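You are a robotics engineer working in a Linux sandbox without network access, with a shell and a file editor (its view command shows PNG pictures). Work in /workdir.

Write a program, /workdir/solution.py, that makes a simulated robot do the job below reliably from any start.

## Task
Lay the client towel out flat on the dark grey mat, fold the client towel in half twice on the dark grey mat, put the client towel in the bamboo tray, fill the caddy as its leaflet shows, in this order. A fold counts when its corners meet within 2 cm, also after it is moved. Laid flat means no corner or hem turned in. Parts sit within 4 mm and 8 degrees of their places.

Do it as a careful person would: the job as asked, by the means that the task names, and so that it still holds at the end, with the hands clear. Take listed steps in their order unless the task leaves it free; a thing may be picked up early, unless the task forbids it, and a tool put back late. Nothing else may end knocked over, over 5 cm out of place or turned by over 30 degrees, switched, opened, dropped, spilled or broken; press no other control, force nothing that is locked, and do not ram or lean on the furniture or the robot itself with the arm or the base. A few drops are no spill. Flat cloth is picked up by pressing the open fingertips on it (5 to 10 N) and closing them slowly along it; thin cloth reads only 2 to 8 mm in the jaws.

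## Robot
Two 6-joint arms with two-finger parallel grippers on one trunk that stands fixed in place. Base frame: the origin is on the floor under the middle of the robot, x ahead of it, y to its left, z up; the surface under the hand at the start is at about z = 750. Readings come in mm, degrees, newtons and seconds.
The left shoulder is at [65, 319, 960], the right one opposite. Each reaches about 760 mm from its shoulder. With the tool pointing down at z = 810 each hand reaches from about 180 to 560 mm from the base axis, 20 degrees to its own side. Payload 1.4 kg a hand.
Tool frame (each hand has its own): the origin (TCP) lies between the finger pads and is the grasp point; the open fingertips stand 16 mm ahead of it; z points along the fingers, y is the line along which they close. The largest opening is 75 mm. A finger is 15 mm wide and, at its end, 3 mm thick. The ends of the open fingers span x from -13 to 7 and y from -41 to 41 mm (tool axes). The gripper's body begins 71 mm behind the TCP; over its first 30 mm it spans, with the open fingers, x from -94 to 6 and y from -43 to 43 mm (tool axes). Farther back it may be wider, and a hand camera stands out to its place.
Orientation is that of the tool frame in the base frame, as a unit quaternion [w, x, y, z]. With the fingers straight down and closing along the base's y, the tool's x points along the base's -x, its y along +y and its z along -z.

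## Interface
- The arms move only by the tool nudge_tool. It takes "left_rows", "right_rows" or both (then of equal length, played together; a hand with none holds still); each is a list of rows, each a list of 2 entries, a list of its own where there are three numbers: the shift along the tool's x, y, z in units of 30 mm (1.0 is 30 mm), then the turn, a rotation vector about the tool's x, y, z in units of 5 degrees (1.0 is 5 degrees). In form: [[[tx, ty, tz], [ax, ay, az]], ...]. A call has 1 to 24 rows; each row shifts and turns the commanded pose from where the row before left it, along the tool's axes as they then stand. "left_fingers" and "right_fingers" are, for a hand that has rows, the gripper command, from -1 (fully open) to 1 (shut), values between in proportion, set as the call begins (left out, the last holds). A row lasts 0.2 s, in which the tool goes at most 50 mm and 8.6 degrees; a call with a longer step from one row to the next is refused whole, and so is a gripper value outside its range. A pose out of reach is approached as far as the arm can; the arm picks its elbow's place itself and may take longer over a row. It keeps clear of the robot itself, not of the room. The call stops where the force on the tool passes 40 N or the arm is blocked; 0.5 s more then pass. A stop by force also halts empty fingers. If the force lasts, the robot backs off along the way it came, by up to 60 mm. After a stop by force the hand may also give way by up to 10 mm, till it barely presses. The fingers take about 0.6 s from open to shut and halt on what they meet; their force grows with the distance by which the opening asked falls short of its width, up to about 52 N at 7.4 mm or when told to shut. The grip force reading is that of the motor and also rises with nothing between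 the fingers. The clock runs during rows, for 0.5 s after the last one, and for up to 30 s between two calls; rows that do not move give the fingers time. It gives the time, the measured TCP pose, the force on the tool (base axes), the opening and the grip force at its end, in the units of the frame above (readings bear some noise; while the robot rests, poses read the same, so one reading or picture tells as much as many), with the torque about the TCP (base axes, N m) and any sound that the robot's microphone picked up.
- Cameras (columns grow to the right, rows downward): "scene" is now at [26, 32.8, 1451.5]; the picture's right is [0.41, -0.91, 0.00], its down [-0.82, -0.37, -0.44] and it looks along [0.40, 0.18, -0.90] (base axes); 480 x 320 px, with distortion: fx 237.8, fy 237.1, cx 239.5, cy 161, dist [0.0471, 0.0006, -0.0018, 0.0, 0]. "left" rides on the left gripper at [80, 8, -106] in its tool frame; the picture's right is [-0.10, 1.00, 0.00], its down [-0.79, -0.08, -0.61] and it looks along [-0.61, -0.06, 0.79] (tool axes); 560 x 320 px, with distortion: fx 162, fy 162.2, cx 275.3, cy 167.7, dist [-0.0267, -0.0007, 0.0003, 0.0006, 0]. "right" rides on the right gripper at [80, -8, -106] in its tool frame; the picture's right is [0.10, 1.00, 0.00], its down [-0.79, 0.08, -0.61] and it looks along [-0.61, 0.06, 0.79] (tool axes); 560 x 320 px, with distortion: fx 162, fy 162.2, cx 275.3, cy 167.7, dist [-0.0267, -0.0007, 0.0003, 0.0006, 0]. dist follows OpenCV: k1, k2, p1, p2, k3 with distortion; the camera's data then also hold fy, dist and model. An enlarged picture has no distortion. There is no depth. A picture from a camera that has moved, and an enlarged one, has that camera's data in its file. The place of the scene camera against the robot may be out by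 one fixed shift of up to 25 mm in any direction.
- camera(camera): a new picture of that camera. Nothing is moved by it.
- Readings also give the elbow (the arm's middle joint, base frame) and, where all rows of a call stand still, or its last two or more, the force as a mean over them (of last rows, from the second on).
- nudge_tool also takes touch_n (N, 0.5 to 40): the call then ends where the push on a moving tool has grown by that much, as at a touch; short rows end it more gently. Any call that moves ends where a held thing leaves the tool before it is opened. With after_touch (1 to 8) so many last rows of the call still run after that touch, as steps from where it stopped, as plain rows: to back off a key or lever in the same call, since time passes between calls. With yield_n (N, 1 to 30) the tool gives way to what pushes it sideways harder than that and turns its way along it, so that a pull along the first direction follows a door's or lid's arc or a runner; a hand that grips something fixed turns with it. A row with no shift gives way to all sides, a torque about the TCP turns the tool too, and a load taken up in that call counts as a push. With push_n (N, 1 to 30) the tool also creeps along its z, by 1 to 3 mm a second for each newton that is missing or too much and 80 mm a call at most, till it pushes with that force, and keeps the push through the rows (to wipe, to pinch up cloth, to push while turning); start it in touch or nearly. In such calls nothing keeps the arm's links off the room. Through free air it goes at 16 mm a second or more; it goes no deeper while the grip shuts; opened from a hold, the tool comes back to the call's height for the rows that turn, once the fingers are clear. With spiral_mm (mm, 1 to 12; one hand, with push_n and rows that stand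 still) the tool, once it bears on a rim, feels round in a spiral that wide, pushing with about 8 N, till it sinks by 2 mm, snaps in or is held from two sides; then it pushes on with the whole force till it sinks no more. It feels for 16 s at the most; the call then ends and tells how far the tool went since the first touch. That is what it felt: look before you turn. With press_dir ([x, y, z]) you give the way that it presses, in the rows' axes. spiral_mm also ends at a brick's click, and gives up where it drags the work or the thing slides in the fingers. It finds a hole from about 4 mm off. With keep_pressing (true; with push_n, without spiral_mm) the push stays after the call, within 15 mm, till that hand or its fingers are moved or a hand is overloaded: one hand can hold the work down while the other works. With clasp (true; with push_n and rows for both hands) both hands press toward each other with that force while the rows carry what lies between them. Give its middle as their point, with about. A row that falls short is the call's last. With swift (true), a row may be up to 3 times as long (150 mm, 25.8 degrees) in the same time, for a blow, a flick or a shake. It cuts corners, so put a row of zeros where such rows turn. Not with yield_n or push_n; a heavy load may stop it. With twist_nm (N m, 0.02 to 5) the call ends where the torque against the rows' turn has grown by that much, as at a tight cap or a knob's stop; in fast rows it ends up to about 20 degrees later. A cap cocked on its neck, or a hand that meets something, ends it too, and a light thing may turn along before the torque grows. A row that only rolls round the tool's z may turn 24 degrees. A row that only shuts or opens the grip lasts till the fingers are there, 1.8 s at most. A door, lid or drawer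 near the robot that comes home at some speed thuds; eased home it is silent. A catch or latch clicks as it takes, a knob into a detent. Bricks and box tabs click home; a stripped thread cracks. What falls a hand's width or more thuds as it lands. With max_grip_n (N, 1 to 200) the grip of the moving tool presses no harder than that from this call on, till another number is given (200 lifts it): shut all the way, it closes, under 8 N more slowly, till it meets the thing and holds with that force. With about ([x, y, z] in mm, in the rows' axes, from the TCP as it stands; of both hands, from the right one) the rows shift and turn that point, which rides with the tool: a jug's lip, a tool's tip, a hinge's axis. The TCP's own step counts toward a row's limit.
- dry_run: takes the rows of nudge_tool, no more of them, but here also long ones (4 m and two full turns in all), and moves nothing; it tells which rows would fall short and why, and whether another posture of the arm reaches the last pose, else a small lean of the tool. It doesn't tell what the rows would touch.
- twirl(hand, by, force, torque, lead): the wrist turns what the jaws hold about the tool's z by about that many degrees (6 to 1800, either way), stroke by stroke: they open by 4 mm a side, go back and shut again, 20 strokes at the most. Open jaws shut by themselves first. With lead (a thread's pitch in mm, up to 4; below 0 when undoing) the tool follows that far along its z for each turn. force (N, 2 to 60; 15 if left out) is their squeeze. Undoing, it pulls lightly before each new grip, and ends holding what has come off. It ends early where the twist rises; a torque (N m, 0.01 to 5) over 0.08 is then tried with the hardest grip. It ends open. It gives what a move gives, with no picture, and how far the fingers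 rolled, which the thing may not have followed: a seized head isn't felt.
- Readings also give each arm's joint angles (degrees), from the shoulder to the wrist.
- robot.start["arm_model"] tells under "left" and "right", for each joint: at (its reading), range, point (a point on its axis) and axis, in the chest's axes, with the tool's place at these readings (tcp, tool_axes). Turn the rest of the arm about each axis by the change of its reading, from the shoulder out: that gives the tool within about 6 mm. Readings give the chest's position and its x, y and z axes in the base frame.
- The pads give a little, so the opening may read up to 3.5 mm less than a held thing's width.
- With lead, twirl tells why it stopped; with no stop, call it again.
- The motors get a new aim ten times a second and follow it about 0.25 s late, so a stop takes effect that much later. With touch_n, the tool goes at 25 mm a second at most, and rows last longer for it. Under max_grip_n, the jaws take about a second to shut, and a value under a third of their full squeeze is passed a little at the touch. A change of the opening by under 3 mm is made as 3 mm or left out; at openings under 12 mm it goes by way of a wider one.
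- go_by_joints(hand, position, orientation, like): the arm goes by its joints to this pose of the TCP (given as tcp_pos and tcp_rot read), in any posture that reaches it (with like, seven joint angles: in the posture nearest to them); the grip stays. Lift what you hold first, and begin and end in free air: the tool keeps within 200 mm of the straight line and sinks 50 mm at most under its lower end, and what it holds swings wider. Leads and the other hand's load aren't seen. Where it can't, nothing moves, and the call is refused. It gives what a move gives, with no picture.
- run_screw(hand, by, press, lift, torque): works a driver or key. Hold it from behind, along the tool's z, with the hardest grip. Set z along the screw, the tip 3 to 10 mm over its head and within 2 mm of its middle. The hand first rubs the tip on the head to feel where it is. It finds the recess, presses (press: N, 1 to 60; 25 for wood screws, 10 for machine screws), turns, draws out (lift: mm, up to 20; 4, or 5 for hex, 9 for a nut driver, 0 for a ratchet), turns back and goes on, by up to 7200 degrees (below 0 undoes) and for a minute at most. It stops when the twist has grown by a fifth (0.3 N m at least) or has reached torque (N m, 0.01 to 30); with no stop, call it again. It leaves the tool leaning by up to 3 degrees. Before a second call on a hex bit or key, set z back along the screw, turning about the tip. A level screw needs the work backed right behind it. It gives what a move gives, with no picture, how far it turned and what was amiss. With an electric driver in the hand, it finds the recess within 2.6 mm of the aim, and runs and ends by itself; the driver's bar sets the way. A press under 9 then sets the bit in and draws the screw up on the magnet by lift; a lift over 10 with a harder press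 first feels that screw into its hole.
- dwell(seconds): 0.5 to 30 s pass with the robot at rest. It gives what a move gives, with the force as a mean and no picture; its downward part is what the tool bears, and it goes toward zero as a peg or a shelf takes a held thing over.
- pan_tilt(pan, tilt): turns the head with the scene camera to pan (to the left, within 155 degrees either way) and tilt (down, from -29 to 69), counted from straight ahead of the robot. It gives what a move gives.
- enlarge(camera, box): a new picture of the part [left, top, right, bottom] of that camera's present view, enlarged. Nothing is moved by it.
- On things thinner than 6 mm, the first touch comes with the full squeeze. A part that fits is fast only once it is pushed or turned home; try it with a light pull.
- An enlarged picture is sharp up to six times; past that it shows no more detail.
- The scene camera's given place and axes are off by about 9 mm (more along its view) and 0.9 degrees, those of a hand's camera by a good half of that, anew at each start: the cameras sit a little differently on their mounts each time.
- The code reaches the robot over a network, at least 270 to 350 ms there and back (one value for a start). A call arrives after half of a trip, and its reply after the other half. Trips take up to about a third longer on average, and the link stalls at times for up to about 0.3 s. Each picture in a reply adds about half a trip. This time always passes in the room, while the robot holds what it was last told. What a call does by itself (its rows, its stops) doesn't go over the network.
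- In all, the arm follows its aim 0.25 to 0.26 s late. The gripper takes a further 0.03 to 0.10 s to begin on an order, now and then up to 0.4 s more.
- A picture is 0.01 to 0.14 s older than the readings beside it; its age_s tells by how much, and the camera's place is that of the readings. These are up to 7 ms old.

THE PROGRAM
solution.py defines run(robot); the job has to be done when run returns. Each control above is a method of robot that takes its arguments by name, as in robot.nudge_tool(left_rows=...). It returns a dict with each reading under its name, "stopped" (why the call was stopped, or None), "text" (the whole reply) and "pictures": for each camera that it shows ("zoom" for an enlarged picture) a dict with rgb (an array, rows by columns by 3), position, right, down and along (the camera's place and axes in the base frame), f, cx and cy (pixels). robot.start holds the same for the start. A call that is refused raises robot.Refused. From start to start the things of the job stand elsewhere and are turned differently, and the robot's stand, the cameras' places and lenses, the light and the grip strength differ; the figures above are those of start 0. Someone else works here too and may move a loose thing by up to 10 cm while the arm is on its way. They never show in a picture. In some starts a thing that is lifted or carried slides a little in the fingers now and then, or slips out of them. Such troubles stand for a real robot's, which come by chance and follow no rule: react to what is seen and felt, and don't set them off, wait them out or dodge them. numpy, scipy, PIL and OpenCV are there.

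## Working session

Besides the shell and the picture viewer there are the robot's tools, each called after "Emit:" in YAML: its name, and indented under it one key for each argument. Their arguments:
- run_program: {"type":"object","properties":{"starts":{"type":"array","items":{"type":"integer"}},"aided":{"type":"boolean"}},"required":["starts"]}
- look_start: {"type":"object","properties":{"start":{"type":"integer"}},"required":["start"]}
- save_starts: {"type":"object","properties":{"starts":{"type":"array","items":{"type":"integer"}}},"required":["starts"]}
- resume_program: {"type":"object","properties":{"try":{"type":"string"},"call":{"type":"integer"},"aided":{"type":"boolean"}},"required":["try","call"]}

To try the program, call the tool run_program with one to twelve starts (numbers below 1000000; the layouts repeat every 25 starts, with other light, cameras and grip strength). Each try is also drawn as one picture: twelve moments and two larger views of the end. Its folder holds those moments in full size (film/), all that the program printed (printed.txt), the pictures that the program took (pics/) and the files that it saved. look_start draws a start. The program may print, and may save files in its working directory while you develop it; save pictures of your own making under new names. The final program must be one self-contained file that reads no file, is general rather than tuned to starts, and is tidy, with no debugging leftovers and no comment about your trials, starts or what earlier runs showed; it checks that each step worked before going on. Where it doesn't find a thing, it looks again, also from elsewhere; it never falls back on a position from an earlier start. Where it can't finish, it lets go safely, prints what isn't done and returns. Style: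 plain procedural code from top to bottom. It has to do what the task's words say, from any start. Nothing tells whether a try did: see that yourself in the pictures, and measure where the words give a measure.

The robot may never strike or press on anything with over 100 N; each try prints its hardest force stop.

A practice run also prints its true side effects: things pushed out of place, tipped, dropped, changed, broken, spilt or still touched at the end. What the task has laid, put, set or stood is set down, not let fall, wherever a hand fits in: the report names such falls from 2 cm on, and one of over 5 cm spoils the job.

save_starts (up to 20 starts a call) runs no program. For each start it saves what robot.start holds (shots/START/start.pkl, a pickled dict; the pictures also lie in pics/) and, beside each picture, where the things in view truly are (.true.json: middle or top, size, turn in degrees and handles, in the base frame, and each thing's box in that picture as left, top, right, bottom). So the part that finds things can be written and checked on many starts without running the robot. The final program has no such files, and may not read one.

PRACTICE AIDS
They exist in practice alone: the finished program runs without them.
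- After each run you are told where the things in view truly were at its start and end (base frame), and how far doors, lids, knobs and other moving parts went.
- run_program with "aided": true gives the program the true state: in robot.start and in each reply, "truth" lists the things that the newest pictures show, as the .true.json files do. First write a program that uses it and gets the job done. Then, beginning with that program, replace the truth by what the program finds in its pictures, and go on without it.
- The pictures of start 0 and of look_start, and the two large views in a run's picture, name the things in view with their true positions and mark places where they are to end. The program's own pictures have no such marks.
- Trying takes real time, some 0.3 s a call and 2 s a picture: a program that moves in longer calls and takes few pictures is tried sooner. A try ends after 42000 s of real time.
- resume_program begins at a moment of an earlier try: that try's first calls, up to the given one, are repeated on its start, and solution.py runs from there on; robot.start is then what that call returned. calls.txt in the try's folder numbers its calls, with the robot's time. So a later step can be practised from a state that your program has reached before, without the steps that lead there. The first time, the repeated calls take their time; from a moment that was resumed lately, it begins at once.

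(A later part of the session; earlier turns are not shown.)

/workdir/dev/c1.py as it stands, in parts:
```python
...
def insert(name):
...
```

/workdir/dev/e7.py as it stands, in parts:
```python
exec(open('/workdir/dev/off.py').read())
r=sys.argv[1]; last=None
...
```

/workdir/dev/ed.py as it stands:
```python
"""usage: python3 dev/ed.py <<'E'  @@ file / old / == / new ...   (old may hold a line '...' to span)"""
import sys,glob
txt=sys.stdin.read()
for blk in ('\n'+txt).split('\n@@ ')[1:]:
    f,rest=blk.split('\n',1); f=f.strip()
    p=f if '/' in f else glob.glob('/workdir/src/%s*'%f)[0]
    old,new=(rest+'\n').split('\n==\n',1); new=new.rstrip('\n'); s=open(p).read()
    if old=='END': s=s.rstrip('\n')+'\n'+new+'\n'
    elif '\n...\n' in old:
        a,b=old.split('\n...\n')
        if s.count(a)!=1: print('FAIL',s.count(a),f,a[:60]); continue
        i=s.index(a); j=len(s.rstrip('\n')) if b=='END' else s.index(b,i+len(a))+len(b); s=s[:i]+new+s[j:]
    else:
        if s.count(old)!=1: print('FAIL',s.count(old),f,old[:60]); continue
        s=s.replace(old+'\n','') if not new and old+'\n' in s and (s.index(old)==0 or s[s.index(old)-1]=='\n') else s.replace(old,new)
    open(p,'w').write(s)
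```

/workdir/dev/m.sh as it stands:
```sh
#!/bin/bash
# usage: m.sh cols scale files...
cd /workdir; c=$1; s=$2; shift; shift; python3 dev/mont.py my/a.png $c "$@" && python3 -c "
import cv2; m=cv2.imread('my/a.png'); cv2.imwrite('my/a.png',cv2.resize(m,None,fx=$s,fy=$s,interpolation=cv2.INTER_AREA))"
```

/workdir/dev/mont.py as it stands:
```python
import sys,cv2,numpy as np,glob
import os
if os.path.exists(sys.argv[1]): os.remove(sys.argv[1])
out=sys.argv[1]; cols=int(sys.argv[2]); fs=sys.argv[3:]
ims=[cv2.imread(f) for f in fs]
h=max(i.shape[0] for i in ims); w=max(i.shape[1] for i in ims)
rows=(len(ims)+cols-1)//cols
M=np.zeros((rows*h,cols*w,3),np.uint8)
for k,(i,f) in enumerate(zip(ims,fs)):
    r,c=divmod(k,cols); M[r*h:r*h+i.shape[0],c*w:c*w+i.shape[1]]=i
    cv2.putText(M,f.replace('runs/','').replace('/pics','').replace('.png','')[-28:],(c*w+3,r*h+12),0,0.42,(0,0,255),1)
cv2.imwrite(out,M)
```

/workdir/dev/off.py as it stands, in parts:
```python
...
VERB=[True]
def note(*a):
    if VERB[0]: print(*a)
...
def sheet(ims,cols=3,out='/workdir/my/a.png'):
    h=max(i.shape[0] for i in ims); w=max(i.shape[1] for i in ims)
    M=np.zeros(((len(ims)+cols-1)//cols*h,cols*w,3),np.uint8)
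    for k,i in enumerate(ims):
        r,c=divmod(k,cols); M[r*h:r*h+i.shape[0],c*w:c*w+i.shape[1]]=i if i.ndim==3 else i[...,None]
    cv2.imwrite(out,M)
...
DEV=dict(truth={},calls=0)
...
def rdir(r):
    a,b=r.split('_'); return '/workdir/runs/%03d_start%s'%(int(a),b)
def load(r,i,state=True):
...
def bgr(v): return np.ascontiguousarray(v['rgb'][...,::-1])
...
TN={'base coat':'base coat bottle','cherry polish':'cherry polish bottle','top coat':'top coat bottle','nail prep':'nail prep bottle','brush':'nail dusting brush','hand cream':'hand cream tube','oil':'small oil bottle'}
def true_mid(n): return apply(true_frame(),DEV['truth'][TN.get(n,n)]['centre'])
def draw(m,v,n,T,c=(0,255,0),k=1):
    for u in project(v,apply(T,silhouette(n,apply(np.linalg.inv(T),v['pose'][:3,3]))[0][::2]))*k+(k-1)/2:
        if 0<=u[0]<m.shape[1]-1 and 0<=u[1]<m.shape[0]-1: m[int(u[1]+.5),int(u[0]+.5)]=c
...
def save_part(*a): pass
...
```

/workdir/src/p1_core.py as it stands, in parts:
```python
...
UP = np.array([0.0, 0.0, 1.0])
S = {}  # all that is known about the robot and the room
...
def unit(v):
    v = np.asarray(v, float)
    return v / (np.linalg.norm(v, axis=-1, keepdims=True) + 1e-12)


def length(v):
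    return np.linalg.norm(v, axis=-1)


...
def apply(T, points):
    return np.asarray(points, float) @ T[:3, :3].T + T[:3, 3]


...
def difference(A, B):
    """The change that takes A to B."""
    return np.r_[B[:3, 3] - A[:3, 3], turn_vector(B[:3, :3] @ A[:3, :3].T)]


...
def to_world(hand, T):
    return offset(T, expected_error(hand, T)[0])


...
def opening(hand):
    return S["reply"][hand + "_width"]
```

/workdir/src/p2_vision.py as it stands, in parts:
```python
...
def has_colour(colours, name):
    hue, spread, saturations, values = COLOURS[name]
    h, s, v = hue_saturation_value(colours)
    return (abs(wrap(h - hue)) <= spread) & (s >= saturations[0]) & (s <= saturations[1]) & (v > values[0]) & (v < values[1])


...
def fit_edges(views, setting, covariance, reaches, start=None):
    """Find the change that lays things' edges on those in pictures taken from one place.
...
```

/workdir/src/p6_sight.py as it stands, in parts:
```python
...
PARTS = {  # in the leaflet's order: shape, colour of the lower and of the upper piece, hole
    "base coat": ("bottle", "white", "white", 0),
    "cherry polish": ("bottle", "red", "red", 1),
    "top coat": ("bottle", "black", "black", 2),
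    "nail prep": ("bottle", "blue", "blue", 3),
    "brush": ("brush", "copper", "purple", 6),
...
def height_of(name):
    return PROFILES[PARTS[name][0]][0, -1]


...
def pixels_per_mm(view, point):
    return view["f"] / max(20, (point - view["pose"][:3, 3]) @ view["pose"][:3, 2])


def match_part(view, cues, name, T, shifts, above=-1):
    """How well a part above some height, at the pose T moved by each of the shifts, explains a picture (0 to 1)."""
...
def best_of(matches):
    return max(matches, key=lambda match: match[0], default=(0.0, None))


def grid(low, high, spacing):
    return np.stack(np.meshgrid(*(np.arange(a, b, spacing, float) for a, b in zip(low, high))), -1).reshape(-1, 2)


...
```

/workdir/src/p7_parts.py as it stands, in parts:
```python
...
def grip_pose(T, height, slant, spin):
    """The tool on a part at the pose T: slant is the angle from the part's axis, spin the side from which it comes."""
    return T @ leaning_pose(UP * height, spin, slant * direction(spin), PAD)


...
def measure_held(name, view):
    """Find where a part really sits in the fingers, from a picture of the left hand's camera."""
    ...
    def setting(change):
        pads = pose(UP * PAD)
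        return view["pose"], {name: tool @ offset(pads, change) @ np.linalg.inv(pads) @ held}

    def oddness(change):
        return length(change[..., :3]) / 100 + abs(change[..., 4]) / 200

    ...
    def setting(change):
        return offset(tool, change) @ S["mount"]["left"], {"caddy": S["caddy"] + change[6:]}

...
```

Emit:
run_program:
  starts: [8,13,9,2]
  aided: true

```text
start 8: the program ran to its end; ended at 1845 s after 872 calls; force stops 2, the hardest at 54 N; side effects: none; picture: runs/022_start8/film.png
truly, at the start (base frame, mm): client towel middle [295.0, 214.0, 779.0], its own corners [[227.0, 134.0, 753.0], [308.0, 243.0, 753.0], [414.0, 310.0, 753.0], [214.0, 134.0, 781.0]], 20% lying open; dark grey mat top [380.0, 250.0, 750.0], turned -90.0 degrees; bamboo tray top [394.0, 2.0, 754.0], turned -70.0 degrees; manicure caddy middle [498.0, 623.0, 770.0], turned 103.0 degrees; base coat bottle middle [205.0, 758.0, 764.0], turned -180.0 degrees; cherry polish bottle middle [332.0, 683.0, 797.0], turned 128.0 degrees; top coat bottle middle [388.0, 570.0, 797.0], turned -9.0 degrees; nail prep bottle middle [200.0, 591.0, 797.0], turned 81.0 degrees; small oil bottle middle [281.0, 583.0, 797.0], turned 21.0 degrees; hand cream tube middle [283.0, 525.0, 800.0], turned -65.0 degrees; nail dusting brush middle [368.0, 464.0, 765.0], turned 175.0 degrees; bamboo tray middle [394.0, 2.0, 760.0], turned -70.0 degrees; caddy board middle [350.0, 602.0, 754.0], turned -90.0 degrees
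truly, at the end (base frame, mm): client towel middle [295.0, 214.0, 779.0], its own corners [[227.0, 134.0, 753.0], [308.0, 243.0, 753.0], [414.0, 310.0, 753.0], [214.0, 134.0, 781.0]], 20% lying open; dark grey mat top [380.0, 250.0, 750.0], turned -90.0 degrees; bamboo tray top [394.0, 2.0, 754.0], turned -70.0 degrees; manicure caddy middle [501.0, 624.0, 770.0], turned 102.0 degrees; base coat bottle middle [490.0, 569.0, 806.0], turned -66.0 degrees; cherry polish bottle middle [479.0, 601.0, 805.0], turned 107.0 degrees; top coat bottle middle [473.0, 642.0, 803.0], turned 30.0 degrees; nail prep bottle middle [464.0, 687.0, 803.0], turned 100.0 degrees; small oil bottle middle [535.0, 580.0, 803.0], turned 40.0 degrees; hand cream tube middle [524.0, 629.0, 806.0], turned 3.0 degrees; nail dusting brush middle [514.0, 678.0, 802.0], turned -132.0 degrees; caddy board middle [351.0, 603.0, 754.0], turned -90.0 degrees; caddy leaflet middle [764.0, 562.0, 883.0], turned -79.0 degrees; bamboo tray middle [394.0, 2.0, 760.0], turned -70.0 degrees
Looking again, because the fingers did not get hold of the base coat
Looking again, because a move was stopped: stopped in row 1 (left hand): the force on the tool passed its limit at 52 N (the readings are from after the stop); the commanded pose is now the measured one
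Looking again, because the base coat does not stand in its hole
Looking again, because there is no room to grip the cherry polish
Looking again, because there is no room to grip the cherry polish
Looking again, because the base coat is not where it was
Looking again, because there is no room to grip the cherry polish
Looking again, because there is no room to grip the cherry polish
Looking again, because the base coat is not where it was
Looking again, because the base coat is not where it was
Looking again, because there is no room to grip the cherry polish
Looking again, because there is no room to grip the cherry polish
Looking again, because there is no room to grip the base coat
Looking again, because the base coat is not where it was

start 13: the program ran to its end; ended at 1926 s after 908 calls; force stops 0; side effects: none; picture: runs/022_start13/film.png
truly, at the start (base frame, mm): client towel middle [329.0, 176.0, 779.0], its own corners [[227.0, 159.0, 753.0], [357.0, 186.0, 753.0], [467.0, 171.0, 753.0], [226.0, 172.0, 792.0]], 18% lying open; dark grey mat top [380.0, 250.0, 750.0], turned -90.0 degrees; bamboo tray top [365.0, -53.0, 754.0], turned -79.0 degrees; manicure caddy middle [439.0, 519.0, 770.0], turned -1.0 degrees; base coat bottle middle [339.0, 772.0, 789.0], turned -161.0 degrees; cherry polish bottle middle [208.0, 588.0, 797.0], turned -90.0 degrees; top coat bottle middle [410.0, 627.0, 797.0], turned -39.0 degrees; nail prep bottle middle [556.0, 616.0, 780.0], turned -20.0 degrees; small oil bottle middle [280.0, 756.0, 764.0], turned -1.0 degrees; hand cream tube middle [281.0, 438.0, 763.0], turned -174.0 degrees; nail dusting brush middle [319.0, 635.0, 796.0], turned 147.0 degrees; bamboo tray middle [365.0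, -53.0, 760.0], turned -79.0 degrees; caddy board middle [355.0, 600.0, 754.0], turned -90.0 degrees
truly, at the end (base frame, mm): client towel middle [329.0, 176.0, 779.0], its own corners [[227.0, 159.0, 753.0], [357.0, 186.0, 753.0], [467.0, 171.0, 753.0], [226.0, 172.0, 792.0]], 18% lying open; dark grey mat top [380.0, 250.0, 750.0], turned -90.0 degrees; bamboo tray top [365.0, -53.0, 754.0], turned -79.0 degrees; manicure caddy middle [440.0, 519.0, 770.0], turned -1.0 degrees; base coat bottle middle [400.0, 577.0, 790.0], turned 107.0 degrees; cherry polish bottle middle [417.0, 543.0, 803.0], turned -119.0 degrees; top coat bottle middle [463.0, 543.0, 803.0], turned -45.0 degrees; nail prep bottle middle [508.0, 543.0, 803.0], turned -137.0 degrees; small oil bottle middle [389.0, 495.0, 803.0], turned -147.0 degrees; hand cream tube middle [438.0, 494.0, 806.0], turned -75.0 degrees; nail dusting brush middle [489.0, 495.0, 802.0], turned 128.0 degrees; caddy leaflet middle [690.0, 629.0, 883.0], turned -90.0 degrees; caddy board middle [355.0, 600.0, 754.0], turned -90.0 degrees; bamboo tray middle [365.0, -53.0, 760.0], turned -79.0 degrees
Looking again, because the hand cream has slipped out of the fingers
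Looking again, because the nail prep does not stand in its hole
Looking again, because the base coat is not where it was
Looking again, because the fingers did not get hold of the base coat
Looking again, because a move was stopped: stopped in row 1 (left hand): the held thing left the tool; the commanded pose is now the measured one
Looking again, because there is no room to grip the base coat
Looking again, because the base coat is not where it was
Looking again, because the base coat is not where it was
Looking again, because there is no room to grip the base coat
Looking again, because there is no room to grip the base coat
Looking again, because the base coat is not where it was
Looking again, because the base coat is not where it was
Looking again, because the base coat is not where it was
Looking again, because the base coat is not where it was
Looking again, because the base coat is not where it was

start 9: the program ran to its end; ended at 1379 s after 850 calls; force stops 0; side effects: none; picture: runs/022_start9/film.png
truly, at the start (base frame, mm): client towel middle [300.0, 162.0, 778.0], its own corners [[223.0, 94.0, 753.0], [318.0, 191.0, 753.0], [424.0, 236.0, 753.0], [208.0, 112.0, 773.0]], 18% lying open; dark grey mat top [380.0, 150.0, 750.0], turned -90.0 degrees; bamboo tray top [333.0, -106.0, 754.0], turned -94.0 degrees; manicure caddy middle [488.0, 493.0, 770.0], turned -94.0 degrees; base coat bottle middle [348.0, 523.0, 797.0], turned 9.0 degrees; cherry polish bottle middle [383.0, 418.0, 797.0], turned -44.0 degrees; top coat bottle middle [337.0, 591.0, 797.0], turned 151.0 degrees; nail prep bottle middle [389.0, 588.0, 797.0], turned 160.0 degrees; small oil bottle middle [270.0, 578.0, 797.0], turned 111.0 degrees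; hand cream tube middle [313.0, 426.0, 800.0], turned 48.0 degrees; nail dusting brush middle [241.0, 522.0, 796.0], turned 92.0 degrees; bamboo tray middle [333.0, -106.0, 760.0], turned -94.0 degrees; caddy board middle [388.0, 501.0, 754.0], turned -94.0 degrees
truly, at the end (base frame, mm): client towel middle [300.0, 162.0, 778.0], its own corners [[223.0, 94.0, 753.0], [318.0, 191.0, 753.0], [424.0, 236.0, 753.0], [208.0, 112.0, 773.0]], 18% lying open; dark grey mat top [380.0, 150.0, 750.0], turned -90.0 degrees; bamboo tray top [333.0, -106.0, 754.0], turned -94.0 degrees; manicure caddy middle [488.0, 494.0, 770.0], turned -94.0 degrees; base coat bottle middle [517.0, 561.0, 803.0], turned -1.0 degrees; cherry polish bottle middle [513.0, 514.0, 803.0], turned -11.0 degrees; top coat bottle middle [511.0, 469.0, 803.0], turned -180.0 degrees; nail prep bottle middle [507.0, 422.0, 803.0], turned -178.0 degrees; small oil bottle middle [310.0, 509.0, 797.0], turned 110.0 degrees; hand cream tube middle [464.0, 495.0, 806.0], turned 69.0 degrees; nail dusting brush middle [461.0, 446.0, 802.0], turned 72.0 degrees; caddy board middle [388.0, 501.0, 754.0], turned -94.0 degrees; bamboo tray middle [333.0, -106.0, 760.0], turned -94.0 degrees; caddy leaflet middle [687.0, 545.0, 883.0], turned -93.0 degrees
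Looking again, because the caddy is not where it was
Looking again, because the caddy is not where it was
Looking again, because the caddy is not where it was
Looking again, because the caddy is not where it was
Looking again, because the caddy is not where it was
Looking again, because the caddy is not where it was
Looking again, because the caddy is not where it was
Looking again, because the caddy is not where it was
Looking again, because the caddy is not where it was
Looking again, because the caddy is not where it was
Looking again, because the caddy is not where it was
Looking again, because the caddy is not where it was
Looking again, because the caddy is not where it was
Looking again, because the caddy is not where it was

start 2: the program ran to its end; ended at 1694 s after 759 calls; force stops 0; side effects: none; picture: runs/022_start2/film.png
truly, at the start (base frame, mm): client towel middle [301.0, 206.0, 777.0], its own corners [[217.0, 144.0, 753.0], [319.0, 231.0, 753.0], [426.0, 284.0, 753.0], [197.0, 161.0, 789.0]], 18% lying open; dark grey mat top [380.0, 250.0, 750.0], turned -90.0 degrees; bamboo tray top [343.0, -44.0, 754.0], turned -68.0 degrees; manicure caddy middle [478.0, 656.0, 770.0], turned 115.0 degrees; base coat bottle middle [214.0, 502.0, 797.0], turned -3.0 degrees; cherry polish bottle middle [376.0, 439.0, 764.0], turned -178.0 degrees; top coat bottle middle [304.0, 450.0, 764.0], turned 179.0 degrees; nail prep bottle middle [279.0, 636.0, 797.0], turned 87.0 degrees; small oil bottle middle [355.0, 544.0, 797.0], turned -83.0 degrees; hand cream tube middle [200.0, 583.0, 800.0], turned -15.0 degrees; nail dusting brush middle [293.0, 692.0, 796.0], turned -105.0 degrees; bamboo tray middle [343.0, -44.0,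 760.0], turned -68.0 degrees; caddy board middle [355.0, 600.0, 754.0], turned -90.0 degrees
truly, at the end (base frame, mm): client towel middle [301.0, 206.0, 777.0], its own corners [[217.0, 144.0, 753.0], [319.0, 231.0, 753.0], [426.0, 284.0, 753.0], [197.0, 161.0, 789.0]], 18% lying open; dark grey mat top [380.0, 250.0, 750.0], turned -90.0 degrees; bamboo tray top [343.0, -44.0, 754.0], turned -68.0 degrees; manicure caddy middle [478.0, 656.0, 770.0], turned 115.0 degrees; base coat bottle middle [458.0, 571.0, 790.0], turned -13.0 degrees; cherry polish bottle middle [466.0, 625.0, 803.0], turned -126.0 degrees; top coat bottle middle [448.0, 666.0, 803.0], turned 41.0 degrees; nail prep bottle middle [428.0, 707.0, 803.0], turned 47.0 degrees; small oil bottle middle [521.0, 621.0, 803.0], turned -53.0 degrees; hand cream tube middle [501.0, 666.0, 806.0], turned -45.0 degrees; nail dusting brush middle [478.0, 711.0, 802.0], turned -146.0 degrees; caddy leaflet middle [714.0, 633.0, 883.0], turned -87.0 degrees; caddy board middle [355.0, 600.0, 754.0], turned -90.0 degrees; bamboo tray middle [343.0, -44.0, 760.0], turned -68.0 degrees
Looking again, because something is in the left hand's way
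Looking again, because the base coat does not stand in its hole
Looking again, because the base coat is not where it was
Looking again, because the base coat is not where it was
Looking again, because the base coat is not where it was
Looking again, because the base coat is not where it was
Looking again, because the base coat is not where it was
Looking again, because the base coat is not where it was
Looking again, because the base coat is not where it was
Looking again, because the base coat is not where it was
Looking again, because the base coat is not where it was
Looking again, because the base coat is not where it was
Looking again, because the base coat is not where it was
Looking again, because the base coat is not where it was
```

```bash
cd /workdir; for d in runs/022_*; do echo == $d; grep "RESULT\|TROUBLE\|STOP\|DONE\|Error\|Failed\|hole left" $d/log.txt | cut -c1-150 | head -30; done
```

```text
== runs/022_start13
58|132s STOP stopped in row 23 (left hand): the held thing left the tool; the commanded pose is now the measured one
62|140s TROUBLE the hand cream has slipped out of the fingers
136|313s    in hole left base coat 0.32
137|313s RESULT base coat [ 28.8  33.3 751. ] 132 [439.0, 519.0, 770.0]
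165|359s    in hole left cherry polish 0.58
166|359s RESULT cherry polish [  0.6  -0.3 764. ] 0 [439.0, 519.0, 770.0]
221|458s    in hole left top coat 0.57
222|458s RESULT top coat [ -0.4   0.4 764. ] 0 [440.0, 519.0, 770.0]
299|604s STOP stopped in row 4 (left hand): it sank and bears again, or is held from two sides; the commanded pose is now the measured one
323|635s    in hole left nail prep 0.05
323|635s TROUBLE the nail prep does not stand in its hole
348|701s TROUBLE the base coat is not where it was
383|788s TROUBLE the fingers did not get hold of the base coat
433|902s    in hole left brush 0.52
434|902s RESULT brush [ -0.7   0.6 764. ] 0 [440.0, 519.0, 770.0]
446|926s STOP stopped in row 1 (left hand): the held thing left the tool; the commanded pose is now the measured one
446|926s TROUBLE a move was stopped: stopped in row 1 (left hand): the held thing left the tool; the commanded pose is now the measured one
546|1122s    in hole left nail prep 0.58
547|1122s RESULT nail prep [ -1.3   0.9 764. ] 0 [440.0, 519.0, 770.0]
617|1255s    in hole left hand cream 0.56
618|1255s RESULT hand cream [ -1.6  -1.  763.5] 0 [440.0, 519.0, 770.0]
694|1398s    in hole left oil 0.57
695|1398s RESULT oil [ -0.6  -0.8 764. ] 0 [440.0, 519.0, 770.0]
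700|1404s TROUBLE there is no room to grip the base coat
722|1459s TROUBLE the base coat is not where it was
745|1515s TROUBLE the base coat is not where it was
768|1571s TROUBLE there is no room to grip the base coat
790|1626s TROUBLE there is no room to grip the base coat
813|1686s TROUBLE the base coat is not where it was
836|1745s TROUBLE the base coat is not where it was
== runs/022_start2
162|397s TROUBLE something is in the left hand's way
237|567s    in hole left base coat 0.13
237|567s TROUBLE the base coat does not stand in its hole
296|696s    in hole left cherry polish 0.59
297|696s RESULT cherry polish [ -0.1   0.1 764. ] 0 [478.0, 656.0, 770.0]
341|770s    in hole left top coat 0.55
342|770s RESULT top coat [  1.5  -0.5 764. ] 0 [478.0, 656.0, 770.0]
378|832s    in hole left nail prep 0.56
379|832s RESULT nail prep [  1.3  -1.  764. ] 0 [478.0, 656.0, 770.0]
415|894s    in hole left brush 0.57
416|894s RESULT brush [ -0.2  -0.5 764. ] 0 [478.0, 656.0, 770.0]
461|972s    in hole left hand cream 0.59
462|972s RESULT hand cream [  1.3  -0.3 763.5] 0 [478.0, 656.0, 770.0]
506|1047s    in hole left oil 0.58
507|1047s RESULT oil [ -0.1  -0.1 764. ] 0 [478.0, 656.0, 770.0]
513|1057s TROUBLE the base coat is not where it was
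534|1113s TROUBLE the base coat is not where it was
557|1170s TROUBLE the base coat is not where it was
579|1227s TROUBLE the base coat is not where it was
602|1286s TROUBLE the base coat is not where it was
624|1343s TROUBLE the base coat is not where it was
646|1400s TROUBLE the base coat is not where it was
669|1459s TROUBLE the base coat is not where it was
691|1516s TROUBLE the base coat is not where it was
713|1574s TROUBLE the base coat is not where it was
735|1631s TROUBLE the base coat is not where it was
757|1688s TROUBLE the base coat is not where it was
    fill_caddy(); note('DONE')
    raise Failed("not in the caddy: " + ", ".join(name for name in PARTS if name not in S["placed"]))
<run_path>.Failed: not in the caddy: base coat
== runs/022_start8
146|328s TROUBLE the fingers did not get hold of the base coat
218|498s STOP stopped in row 1 (left hand): the force on the tool passed its limit at 54 N (the readings are from after the stop); the commanded pose 
238|528s STOP stopped in row 1 (left hand): the force on the tool passed its limit at 52 N (the readings are from after the stop); the commanded pose 
238|528s TROUBLE a move was stopped: stopped in row 1 (left hand): the force on the tool passed its limit at 52 N (the readings are from after the sto
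312|672s    in hole left cherry polish 0.59
313|672s RESULT cherry polish [ -1.1  -0.  764. ] 0 [498.0, 623.0, 770.0]
364|754s    in hole left top coat 0.58
365|754s RESULT top coat [  1.7   1.3 764. ] 0 [498.0, 623.0, 770.0]
417|840s    in hole left nail prep 0.59
418|840s RESULT nail prep [  1.4   1.5 764. ] 0 [498.0, 623.0, 770.0]
450|896s STOP stopped in row 4 (left hand): it sank and bears again, or is held from two sides; the commanded pose is now the measured one
471|923s    in hole left brush 0.57
472|923s RESULT brush [  1.4   0.8 764. ] 0 [499.0, 623.0, 770.0]
548|1072s STOP stopped in row 4 (left hand): it sank and bears again, or is held from two sides; the commanded pose is now the measured one
553|1077s    in hole left hand cream 0.56
554|1077s RESULT hand cream [ -0.4  -0.4 763.5] 0 [501.0, 624.0, 770.0]
596|1143s    in hole left oil 0.58
597|1143s RESULT oil [ -0.6  -0.7 764. ] 0 [501.0, 624.0, 770.0]
671|1275s    in hole left base coat 0.27
671|1275s TROUBLE the base coat does not stand in its hole
689|1325s TROUBLE there is no room to grip the cherry polish
708|1378s TROUBLE there is no room to grip the cherry polish
727|1430s TROUBLE the base coat is not where it was
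746|1480s TROUBLE there is no room to grip the cherry polish
765|1532s TROUBLE there is no room to grip the cherry polish
780|1581s TROUBLE the base coat is not where it was
797|1632s TROUBLE the base coat is not where it was
815|1684s TROUBLE there is no room to grip the cherry polish
832|1735s TROUBLE there is no room to grip the cherry polish
851|1788s TROUBLE there is no room to grip the base coat
== runs/022_start9
100|208s    in hole left base coat 0.31
101|208s RESULT base coat [ -1.3   0.1 764. ] 0 [488.0, 493.0, 770.0]
158|308s    in hole left cherry polish 0.55
159|308s RESULT cherry polish [ -0.8  -1.  764. ] 0 [488.0, 494.0, 770.0]
190|357s    in hole left top coat 0.54
191|357s RESULT top coat [  0.7  -0.3 764. ] 0 [488.0, 494.0, 770.0]
223|409s    in hole left nail prep 0.58
224|409s RESULT nail prep [  0.1  -1.4 764. ] 0 [488.0, 494.0, 770.0]
252|454s    in hole left brush 0.5
253|454s RESULT brush [  0.8   0.  764. ] 0 [488.0, 494.0, 770.0]
279|495s    in hole left hand cream 0.56
280|495s RESULT hand cream [ -0.1  -0.8 763.5] 0 [488.0, 494.0, 770.0]
310|545s TROUBLE the caddy is not where it was
349|604s TROUBLE the caddy is not where it was
388|663s TROUBLE the caddy is not where it was
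429|726s TROUBLE the caddy is not where it was
468|786s TROUBLE the caddy is not where it was
509|848s TROUBLE the caddy is not where it was
548|908s TROUBLE the caddy is not where it was
589|971s TROUBLE the caddy is not where it was
630|1035s TROUBLE the caddy is not where it was
673|1102s TROUBLE the caddy is not where it was
714|1166s TROUBLE the caddy is not where it was
760|1238s TROUBLE the caddy is not where it was
805|1310s TROUBLE the caddy is not where it was
848|1376s TROUBLE the caddy is not where it was
    fill_caddy(); note('DONE')
    raise Failed("not in the caddy: " + ", ".join(name for name in PARTS if name not in S["placed"]))
<run_path>.Failed: not in the caddy: oil
```

```bash
cd /workdir && cat > dev/seg.sh <<'E'
#!/bin/bash
# usage: seg.sh 22_13 from to [exclude]
cd /workdir; d=runs/$(printf %03d ${1%_*})_start${1#*_}; echo == $d; awk -F'|' "(\$1>=$2 && \$1<=$3)" $d/log.txt | grep -v "locate\|swinging\|hole scene\|rough\|${4:-xxxx}" | sed 's/  */ /g; s/\[ /[/g' | cut -c1-170
E
chmod +x dev/seg.sh; dev/seg.sh 22_13 118 137; dev/seg.sh 22_2 140 162; dev/seg.sh 22_2 212 237;  dev/seg.sh 22_8 195 238; dev/seg.sh 22_9 290 310
```

```text
== runs/022_start13
118|288s held [8.6 -1.1 17.4 -0.8 -10.5 0.1] w 17.5
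118|288s held base coat 0.43 [326.4 523. 872.9] tilt 9.4 yaw -137 | err [4.4 3. -25.1] 1
119|288s caddy [0.4 0.3 0.1 -0.2 0.2 -0. -0.3 0.6 0.1] {'caddy': 213}
121|294s come [-2.3 -2. 0.6] | true [-2.4 -2.9 37. ] 1
123|297s come [0. 0.4 0.7] | true [-0.1 -0.6 36. ] 1
125|297s held [1.3 0.5 7.6 0.4 -9.1 -0. ] w 17.5
125|297s held base coat 0.51 [369.1 561.5 827.1] tilt 9.4 yaw -143 | err [4.1 5.5 -11.9] 1
126|297s caddy [0.3 0. -0.4 -0.2 0.2 -0. -0.1 0.4 0.1] {'caddy': 199}
128|302s come [1. 0.5 -0.2] | true [-2.9 -2.4 36. ] 8
130|306s come [-0.1 0.2 1.1] | true [-3. -3.6 37. ] 8
131|308s entered [-0.3 -0.1 10.9] [0.1, 0.0, 2.1] | true [-3. -3.6 25. ] 8
132|309s lowered [2.4 3.3 2.1] [-1.5, -0.2, 7.6] | true [-0.6 -0.2 17. ] 15
136|313s in hole left base coat 0.32
137|313s RESULT base coat [28.8 33.3 751. ] 132 [439.0, 519.0, 770.0]
== runs/022_start2
141|356s held [10.1 -0. 8.7 1.7 -17.1 -0.1] w 17.1
141|356s held base coat 0.63 [418.1 568.7 884.3] tilt 16.7 yaw -143 | err [-0.9 -0.3 -10.7] 1
142|356s caddy [0.5 0.5 -0.5 -0.2 0.2 0. 0.2 0.6 -0. ] {'caddy': 212}
145|365s come [1.9 2.5 -3.1] | true [15.5 -8.3 32.4] 10
149|372s come [10.4 6.6 4.6] | true [25.9 -5.2 40.5] 8
153|380s come [13.3 7.9 2.1] | true [29. -4.1 38.6] 8
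157|385s held [0.1 0.1 -0. 0.7 -0.2 -0. ] w 17.1
157|385s held base coat 0.55 [330.4 418. 879.1] tilt 17.0 yaw -167 | err [-0.6 -0. -11.9] 1
159|391s come [-1.5 -2.8 0.5] | true [-76.7 -164.7 5. ] 17
162|397s TROUBLE something is in the left hand's way
== runs/022_start2
215|535s held [9. 0.3 8.2 0.5 -17.9 -0. ] w 17.5
215|535s held base coat 0.45 [427.1 571.9 886.5] tilt 18.5 yaw -144 | err [-1.9 -0.1 -11.5] 1
216|535s caddy [0.4 0.4 -0.5 -0.2 0.1 -0. -0.7 1.1 0.1] {'caddy': 219}
219|543s come [-2.9 -2.5 1. ] | true [-0.9 -2.6 32. ] 1
222|548s come [0.1 -1.1 -0.9] | true [0.1 0.7 30. ] 1
225|549s held [7.5 -0. 7.8 0.7 -1.3 -0.1] w 17.5
225|549s held base coat 0.49 [456.7 597.3 822.1] tilt 1.5 yaw -162 | err [-3.3 -2.7 -10.9] 1
226|549s caddy [0. 0.3 -1. -0.2 0.1 -0. 0.7 -0.4 -0.2] {'caddy': 197}
229|556s come [-0.3 -0.4 -1. ] | true [3.4 1.8 31. ] 1
230|558s entered [0.7 -0.3 9.9] [-0.2, 0.0, 1.5] | true [4.4 2.8 21. ] 1
231|560s lowered [-0.1 0.1 5.2] [0.4, 0.1, 15.0] | true [4.5 2.8 18. ] 1
237|567s in hole left base coat 0.13
237|567s TROUBLE the base coat does not stand in its hole
== runs/022_start8
195|450s sighted base coat 0.81 [380.7 449.7 763.8] tilt 91.0 yaw 116 | err [0.2 -1.2 -0.2] 90
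195|450s plan base coat 29 -45 [-63.9 20.2 -41.3] [380. 451. 750.] [0. 0. 1.] [-50. -28.9 34.5]
197|457s come [-2.1 -0.3 2.5] 
199|463s grip base coat [-63.9 20.2 -41.3] [-2.9 0.1 0.9 -0.3 -0.4 -0. ] w 28.0
204|473s held [-0.6 -0.4 1.4 -1.1 -14.9 -0.3] w 28.0
204|473s held base coat 0.46 [417.8 397.3 915.9] tilt 21.1 yaw 151 | err [-1.7 2.7 -6.1] 10
207|480s come [-1.5 1.5 12.5] | true [-109.3 -103.7 12. ] 16
210|486s come [-1.9 0.9 12.1] | true [-109.8 -104.4 13. ] 17
213|490s come [-2.1 0.5 10.3] | true [-110.4 -104. 12. ] 16
216|495s come [-2.1 0.4 9.5] | true [-110.2 -104.3 11. ] 15
218|498s TEXT nudge_tool ['stops so far: 1, the hardest at 54 N']
218|498s STOP stopped in row 1 (left hand): the force on the tool passed its limit at 54 N (the readings are from after the stop); the commanded pose is now the measured 
219|500s TEXT nudge_tool ['stops so far: 1, the hardest at 54 N']
220|501s TEXT go_by_joints ['stops so far: 1, the hardest at 54 N']
221|503s TEXT nudge_tool ['stops so far: 1, the hardest at 54 N']
222|504s TEXT dwell ['stops so far: 1, the hardest at 54 N']
224|504s held [-0.1 -0.4 -2. -0. -9.2 -0. ] w 34.2
224|504s held base coat 0.31 [419.3 400. 918.9] tilt 28.6 yaw 145 | err [64.7 -101.6 151.9] 86
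225|508s TEXT nudge_tool ['stops so far: 1, the hardest at 54 N']
226|510s TEXT nudge_tool ['stops so far: 1, the hardest at 54 N']
227|511s TEXT dwell ['stops so far: 1, the hardest at 54 N']
227|511s come [0.9 1.5 13.8] | true [-136.5 -48.4 -36. ] 86
228|512s TEXT nudge_tool ['stops so far: 1, the hardest at 54 N']
229|514s TEXT nudge_tool ['stops so far: 1, the hardest at 54 N']
230|516s TEXT dwell ['stops so far: 1, the hardest at 54 N']
230|516s come [-0.5 0.9 12. ] | true [-136.7 -48.6 -36. ] 86
231|517s TEXT nudge_tool ['stops so far: 1, the hardest at 54 N']
232|519s TEXT nudge_tool ['stops so far: 1, the hardest at 54 N']
233|520s TEXT dwell ['stops so far: 1, the hardest at 54 N']
233|520s come [-1.6 1.1 9.9] | true [-136.3 -49. -36. ] 86
234|522s TEXT nudge_tool ['stops so far: 1, the hardest at 54 N']
235|524s TEXT nudge_tool ['stops so far: 1, the hardest at 54 N']
236|525s TEXT dwell ['stops so far: 1, the hardest at 54 N']
236|525s come [-0.8 0.8 9.5] | true [-136. -49.3 -36. ] 86
237|527s TEXT nudge_tool ['stops so far: 1, the hardest at 54 N']
238|528s TEXT nudge_tool ['stops so far: 2, the hardest at 54 N']
238|528s STOP stopped in row 1 (left hand): the force on the tool passed its limit at 52 N (the readings are from after the stop); the commanded pose is now the measured 
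238|528s TROUBLE a move was stopped: stopped in row 1 (left hand): the force on the tool passed its limit at 52 N (the readings are from after the stop); the commanded po
== runs/022_start9
293|520s held [0.3 -0.3 2. 1. -0.6 -0.1] w 17.5
293|520s held oil 0.66 [465.4 519.2 892.4] tilt 1.6 yaw 175 | err [-1.6 0.2 0.4] 0
294|520s caddy [0. 0. 0. -0. 0. -0. -0.2 0.5 0.1] {'caddy': 44}
297|527s come [0.8 -1. 1.4] | true [2.3 -1. 31. ] 2
300|528s held [-1.6 0.1 1.5 -0.4 2.3 0. ] w 17.5
300|528s held oil 0.62 [480.8 549.8 833.8] tilt 2.7 yaw 59 | err [-2.2 2.8 -0.2] 2
301|528s caddy [0.2 -0.1 -0.4 -0. 0. 0. -0.9 0.7 -0. ] {'caddy': 25}
305|534s held [-0.6 0. 0.8 -0.6 -0.6 0. ] w 17.5
305|534s held oil 0.57 [308.3 497.6 885.8] tilt 1.3 yaw 38 | err [2.3 2.6 -2.2] 1
307|540s come [-2.1 0.9 -1.5] | true [-149.1 -31.9 2. ] 1
310|545s TROUBLE the caddy is not where it was
```

```bash
cd /workdir && dev/m.sh 3 1 runs/022_start13/s_118_held.png runs/022_start13/s_125_held.png runs/022_start2/s_141_held.png runs/022_start2/s_225_held.png runs/022_start8/s_204_held.png runs/022_start9/s_294_caddy.png
```

```text
(no output)
```

View /workdir/my/a.png

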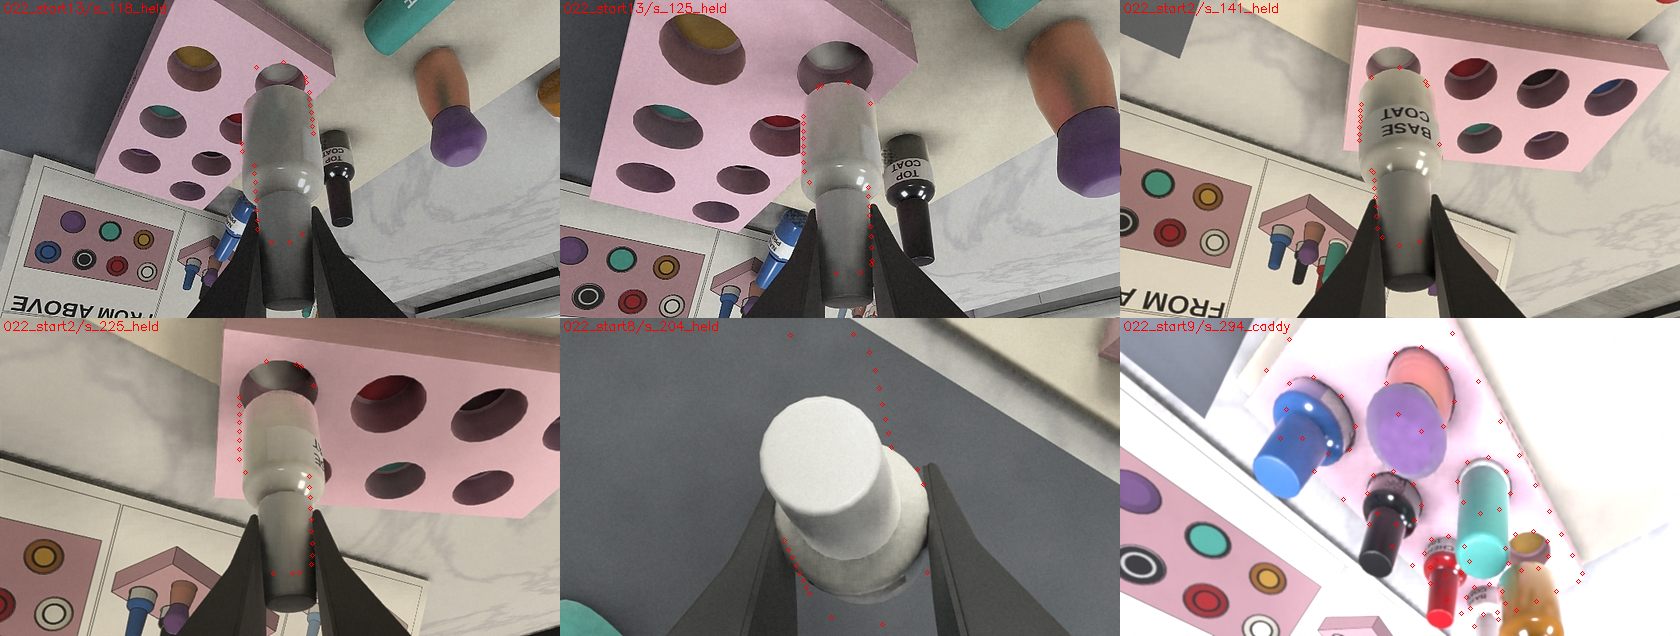

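```bash
cd /workdir && dev/seg.sh 22_13 285 323 TEXT; dev/seg.sh 22_8 136 146;  dev/seg.sh 22_8 446 452; dev/seg.sh 22_8 546 549
cat > dev/e8.py <<'E'
exec(open('/workdir/dev/off.py').read())
VERB[0]=False
IM=[]; E=[]
for r in sys.argv[1:]:
  for f in sorted(glob.glob(rdir(r)+'/s_*_held.png')):
    i=int(os.path.basename(f).split('_')[1])
    v=load(r,i); zoom=lambda *a,**k: v
    tool=to_world('left',v['reading'])
    name=min(PARTS,key=lambda n: length(true_mid(n)-tool[:3,3]) if TN[n] in DEV['truth'] else 999)
    if r=='19_13':
        if i!=152: continue
        S['held']=np.linalg.inv(grip_pose(np.eye(4),58,20,0))
    if (r,i) in (('22_13',125),('22_2',157),('22_2',225),('22_8',224)): S['held']=last
    last=S['held']
    if length(true_mid(name)-tool[:3,3])>70 or (r=='22_9' and i>310): continue
    def tp(tag,name,T,score): global SC,TT; SC=score; TT=T
    def err(): 
        T=tool@S['held']; return np.r_[apply(T,UP*height_of(name)/2)-true_mid(name), np.degrees(np.arccos(T[2,2]))-DEV['truth'][TN[name]]['tilt']]
    e0=err(); measure_held(name,v); e=err(); E.append(np.r_[e,SC])
    if length(e)>5 or length(e0)>6 or SC<.5 or name=='base coat':
        print(r,i,name,'before',e0,'after',e,round(SC,2))
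        if length(e)>5 or SC<.5: m=bgr(v); draw(m,v,name,TT); cv2.putText(m,'%s %d'%(r,i),(3,12),0,.45,(0,0,255)); IM.append(m)
print(len(E),np.median(np.abs(E),0))
if IM: sheet(IM[:9])
E
python3 dev/ed.py <<'E'
@@ p6
def part_cues(view, name, slack):
==
def part_cues(view, name, slack, shaded=False):
@@ p6
    return [has_colour(view["image"], colour).astype(np.float32) for colour in PARTS[name][1:3]], np.array(edges)
==
    colours = ["grey" if shaded and colour == "white" else colour for colour in PARTS[name][1:3]]
    return [has_colour(view["image"], colour).astype(np.float32) for colour in colours], np.array(edges)
@@ p2
    "red": 
==
    "grey": (0, 180, (0, .2), (.18, 9)),
    "red": 
@@ p6
    sideways = length(np.cross(T[:3, 2], unit(middle - view["pose"][:3, 3])))
    return outline * np.minimum(upper + 0.2, 1) * np.minimum(lower + 0.6, 1) * (1 - 0.6 * outside) * min(sideways + 0.45, 1)
==
    sideways = length(np.cross(T[:3, 2], unit(middle - view["pose"][:3, 3]))) if S["held"] is None else 1
    return outline * np.minimum(upper + 0.2, 1) * np.minimum(lower + 0.6, 1) * (1 - 0.6 * outside) * min(sideways + 0.45, 1)
@@ p6
    cues = part_cues(view, name, 0.8 * pixels_per_mm(view, T[:3, 3]))
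==
    cues = part_cues(view, name, 0.8 * pixels_per_mm(view, T[:3, 3]), shaded=view["camera"] != "scene")
@@ p7
    cues, shifts = part_cues(view, name, 1.5 * scale), np.insert(grid((-6, -6), (7, 7), 2), 1, 0, 1)
...
        S["held"] = np.linalg.inv(tool) @ T
==
    def refined(change):
        reaches = [max(3, round(mm * scale)) for mm in (3, 2, 1.2, 0.8)]
        change = change + fit_edges([view], lambda more: setting(change + more), np.diag([1.5, 1.5, 1.5, 2, 3, 1]) ** 2, reaches)[0]
        T = setting(change)[1][name]
        return match_part(view, sharp, name, T, np.zeros((1, 3)))[0] - oddness(change), T

    rough, sharp = (part_cues(view, name, slack * scale, shaded=True) for slack in (1.2, 0.6))
    tries, shifts = [], np.insert(grid((-6, -4), (7, 5), 2), 1, 0, 1)
    for slide in range(0, 25, 8):
        for swing in range(-30, 31, 3):
            change = np.r_[-slide * tool[2, :3] * [1, 0, 1], 0, swing, 0]
            changes = change + np.c_[shifts, 0 * shifts]
            scores = match_part(view, rough, name, setting(change)[1][name], shifts @ tool[:3, :3].T) - oddness(changes) / 2
            tries.append((scores.max(), changes[np.argmax(scores)]))
    tries.sort(key=lambda match: -match[0])
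    score, T = best_of([refined(change) for _, change in [(0, np.zeros(6))] + tries[:2]])
    note("   held", difference(held, np.linalg.inv(tool) @ T), "w", opening("left")); tp("   held", name, T, score); save_part("held", view, name, T)  # dev
    if score > 0.3:
        S["held"] = np.linalg.inv(tool) @ T
E
time python3 dev/e8.py 19_13 22_13 22_2 22_8 22_9
```

```text
== runs/022_start13
285|580s held [-1.3 0.1 1. -0.2 -4.3 -0. ] w 17.1
285|580s held nail prep 0.65 [506.6 556.9 834.9] tilt 4.1 yaw -158 | err [4.6 1.9 -0.1] 1
286|580s caddy [-0.2 -0.2 0.5 -0. 0. 0. 1.2 1.2 0.1] {'caddy': 74}
288|585s come [1.8 0.1 2.6] | true [-0.1 -0.1 23. ] 5
291|589s come [-1.6 -1.1 -0.2] | true [-3.6 -1.1 21. ] 6
294|594s come [-1.3 -0.9 -1.5] | true [-2.7 -1. 19. ] 6
297|599s come [-0.5 0.3 -0.7] | true [-2.5 -0.9 20. ] 6
298|600s entered [6.5 3.3 14.4] [3.2, 2.4, 5.9] | true [3.5 1.5 15. ] 14
299|604s STOP stopped in row 4 (left hand): it sank and bears again, or is held from two sides; the commanded pose is now the measured one
300|606s lowered [23.2 10.7 4.9] [0.3, 1.1, 9.2] | true [17.9 7.6 6.2] 32
305|610s held [4.8 0.2 5.1 -1.3 14.6 0.2] w 17.1
305|610s held nail prep 0.52 [458.7 539.2 885.1] tilt 10.1 yaw 10 | err [-1.3 1.2 -6.9] 33
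306|610s caddy [0.1 0. -0.3 -0. 0. 0. -1. 0.4 0.1] {'caddy': 81}
308|616s come [-3.2 0.6 2. ] | true [-2.8 0.2 40. ] 23
310|619s come [-0.4 -0.5 -0.2] | true [-0.4 -1.3 38. ] 23
312|619s held [-0. 0.1 2.4 1.6 -1.4 -0.3] w 17.1
312|619s held nail prep 0.53 [506.6 557.1 831.7] tilt 2.0 yaw 146 | err [2.6 3.1 -9.3] 23
313|619s caddy [0.1 -0.1 0.1 0. 0. 0. -0.5 0.7 0.2] {'caddy': 73}
315|624s come [0.4 -3.1 0. ] | true [-2.9 -2. 31. ] 24
317|628s come [0.6 -0.5 -0.3] | true [-2.1 0.6 31. ] 24
318|629s entered [0.6 -0.8 10. ] [-0.2, 0.9, 1.6] | true [-2.2 0.6 19. ] 24
319|631s lowered [9.2 3.3 4.1] [-0.1, -0.2, 4.6] | true [6. 4.1 14. ] 22
323|635s in hole left nail prep 0.05
323|635s TROUBLE the nail prep does not stand in its hole
== runs/022_start8
137|254s close [0.56, 0.3, 0.4, 0.31, 0.33, 0.32]
137|254s found base coat 0.56 [198.9 754.4 764.2] tilt 90.4 yaw 92 | err [-1.2 -1.4 0.2] 90
141|313s sighted base coat 0.65 [198.2 755.5 764.9] tilt 89.4 yaw 92 | err [-2. -0.3 0.9] 90
141|313s plan base coat 29 100 [91.5 -0.3 10.6] [363.4 486.3 764.5] [0.4 -0.9 0. ] [-64.7 4.3 -9. ]
144|321s come [0.4 -0.3 1.9] 
146|328s grip base coat [91.5 -0.3 10.6] [0.1 1.3 1. 0.2 -0.6 0.3] w 0.0
146|328s TROUBLE the fingers did not get hold of the base coat
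== runs/022_start8
446|888s TEXT nudge_tool ['stops so far: 2, the hardest at 54 N']
447|889s TEXT dwell ['stops so far: 2, the hardest at 54 N']
448|890s TEXT dwell ['stops so far: 2, the hardest at 54 N']
448|890s come [0.8 -0.2 0.2] | true [3.5 -1.3 22. ] 1
449|893s TEXT nudge_tool ['stops so far: 2, the hardest at 54 N']
449|893s entered [6.8 2.3 16. ] [-0.1, 0.1, 3.8] | true [6.4 -0.9 17. ] 5
450|896s TEXT nudge_tool ['the left tool went since the first touch: [2.3, 2.4, -16.7]', 'stops so far: 2, the hardest at 54 N']
450|896s STOP stopped in row 4 (left hand): it sank and bears again, or is held from two sides; the commanded pose is now the measured one
451|897s TEXT nudge_tool ['stops so far: 2, the hardest at 54 N']
451|897s lowered [11.6 6.2 -0.3] [3.3, 2.5, 6.2] | true [7.2 2.7 1.1] 10
452|899s TEXT nudge_tool ['stops so far: 2, the hardest at 54 N']
== runs/022_start8
546|1058s TEXT dwell ['stops so far: 2, the hardest at 54 N']
546|1058s come [-1.7 1.3 0.5] | true [-0.5 1.9 21.5] 0
547|1060s TEXT nudge_tool ['stops so far: 2, the hardest at 54 N']
547|1060s entered [2. 5.5 16.7] [0.0, -1.0, 7.8] | true [4.1 6.5 17.5] 1
548|1072s TEXT nudge_tool ['the left tool went since the first touch: [-3.7, -8.6, -18.3]', 'stops so far: 2, the hardest at 54 N']
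548|1072s STOP stopped in row 4 (left hand): it sank and bears again, or is held from two sides; the commanded pose is now the measured one
549|1074s TEXT nudge_tool ['stops so far: 2, the hardest at 54 N']
549|1074s lowered [1.3 2. 0.3] [-0.6, -0.2, 4.1] | true [0.9 2.4 0.8] 3
19_13 152 cherry polish before [  3.3   1.7  16.6 -10.3] after [ 5.4  2.7 -0.2 -7.1] 0.51
22_13 118 base coat before [ 0.2  0.8 -5.9  0.2] after [ 1.6  2.1 -1.2  5.8] 0.75
22_13 125 base coat before [-0.3  1.4 -4.9 -0.7] after [-0.5  1.2  0.3  0.8] 0.73
22_13 200 top coat before [-4.  -1.6  1.4 -4.5] after [-3.5 -0.1  1.  -6.7] 0.68
22_13 241 nail prep before [-0.3  1.6  3.8 -5.2] after [ 0.   1.3 -0.5 -1.5] 0.85
22_13 260 nail prep before [-6.8  1.9  1.1 -1.3] after [-6.8  1.9  1.1 -1.3] 0.17
22_13 305 nail prep before [  5.5   3.1   0.1 -28.3] after [ -5.3  -1.1  -3.  -10.3] 0.35
22_13 312 nail prep before [  0.5   3.1  -7.4 -22.7] after [  1.2   2.1  -7.8 -20.1] 0.54
22_13 498 nail prep before [-4.9 -0.5 -0.5 -1.2] after [-4.9 -0.5 -0.5 -1.2] 0.3
22_13 657 oil before [-5.4  0.   1.4 -1.3] after [-5.4  0.   1.4 -1.3] 0.26
22_2 61 top coat before [ 1.6 -3.7  0.1  1.5] after [ 0.3 -2.4 -1.1  5. ] 0.55
22_2 83 cherry polish before [-3.4  0.4  0.9  0.3] after [-2.6  0.1 -0.3  0.3] 0.37
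22_2 141 base coat before [-1.1  0.2  0.9 -0.4] after [-1.2 -0.2  0.7 -0. ] 0.81
22_2 157 base coat before [-0.7  0.8 -0.2 -0.4] after [-1.1  0.5 -0.5 -0.3] 0.6
22_2 194 base coat before [-0.4 -1.6  1.8 -0.6] after [-1.2 -0.7  0.8 -1.1] 0.85
22_2 215 base coat before [-2.7 -0.8 -0.8 -0.2] after [-2.2 -0.4  0.5  0.9] 0.77
22_2 225 base coat before [-1.1 -0.5 -0.6 -0.8] after [-0.3  0.1  0.5 -0.4] 0.83
22_2 477 oil before [-0.9  2.1  0.3 -1.5] after [-0.5  2.1 -1.   0.9] 0.48
22_8 85 brush before [-1.8 -0.9  0.9  0.1] after [-1.8 -0.9  0.9  0.1] 0.25
22_8 186 base coat before [ 0.5 -1.  -0.9 -0.9] after [-0.3 -0.   1.  -0.3] 0.88
22_8 204 base coat before [ 0.1  0.7 -3.9 -1. ] after [-0.5 -0.5 -1.6  0.1] 0.85
22_8 456 brush before [  3.8   4.   -0.4 -11.2] after [-2.2  1.2  1.1 -1.4] 0.71
22_8 613 base coat before [-5.2 -4.4  1.  -2.1] after [-5.2 -4.4  1.  -2.1] 0.28
22_8 634 base coat before [-2.3  0.1 -0.3 -0.6] after [-2.1  0.3  0.2 -0.1] 0.9
22_8 648 base coat before [-2.6 -3.  -9.5 -7.6] after [-2.1 -0.  -1.1 -5.6] 0.68
22_9 73 base coat before [-1.5 -0.1 -0.9 -0.5] after [-1.3 -0.3  0.9  0.2] 0.57
22_9 83 base coat before [-0.4 -0.3 -1.6 -6.7] after [-1.2 -0.3 -1.5 -6. ] 0.55
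22_9 122 cherry polish before [-2.6  3.3  0.2 -0.8] after [-1.8  5.3  0.4  4.7] 0.63
22_9 140 cherry polish before [ -0.1   7.1  -0.1 -30.4] after [ -3.3   1.6   1.  -11.9] 0.47
22_9 145 cherry polish before [ -2.1  -0.1   1.4 -13.1] after [ -2.1  -0.1   1.4 -13.1] 0.3
22_9 300 oil before [-2.6  1.8  0.6 -1.5] after [-1.2  5.3  1.1  6.4] 0.61
88 [1.4 0.8 0.7 0.8 0.7]
real	0m43.359s
user	0m49.814s
sys	0m1.622s
```

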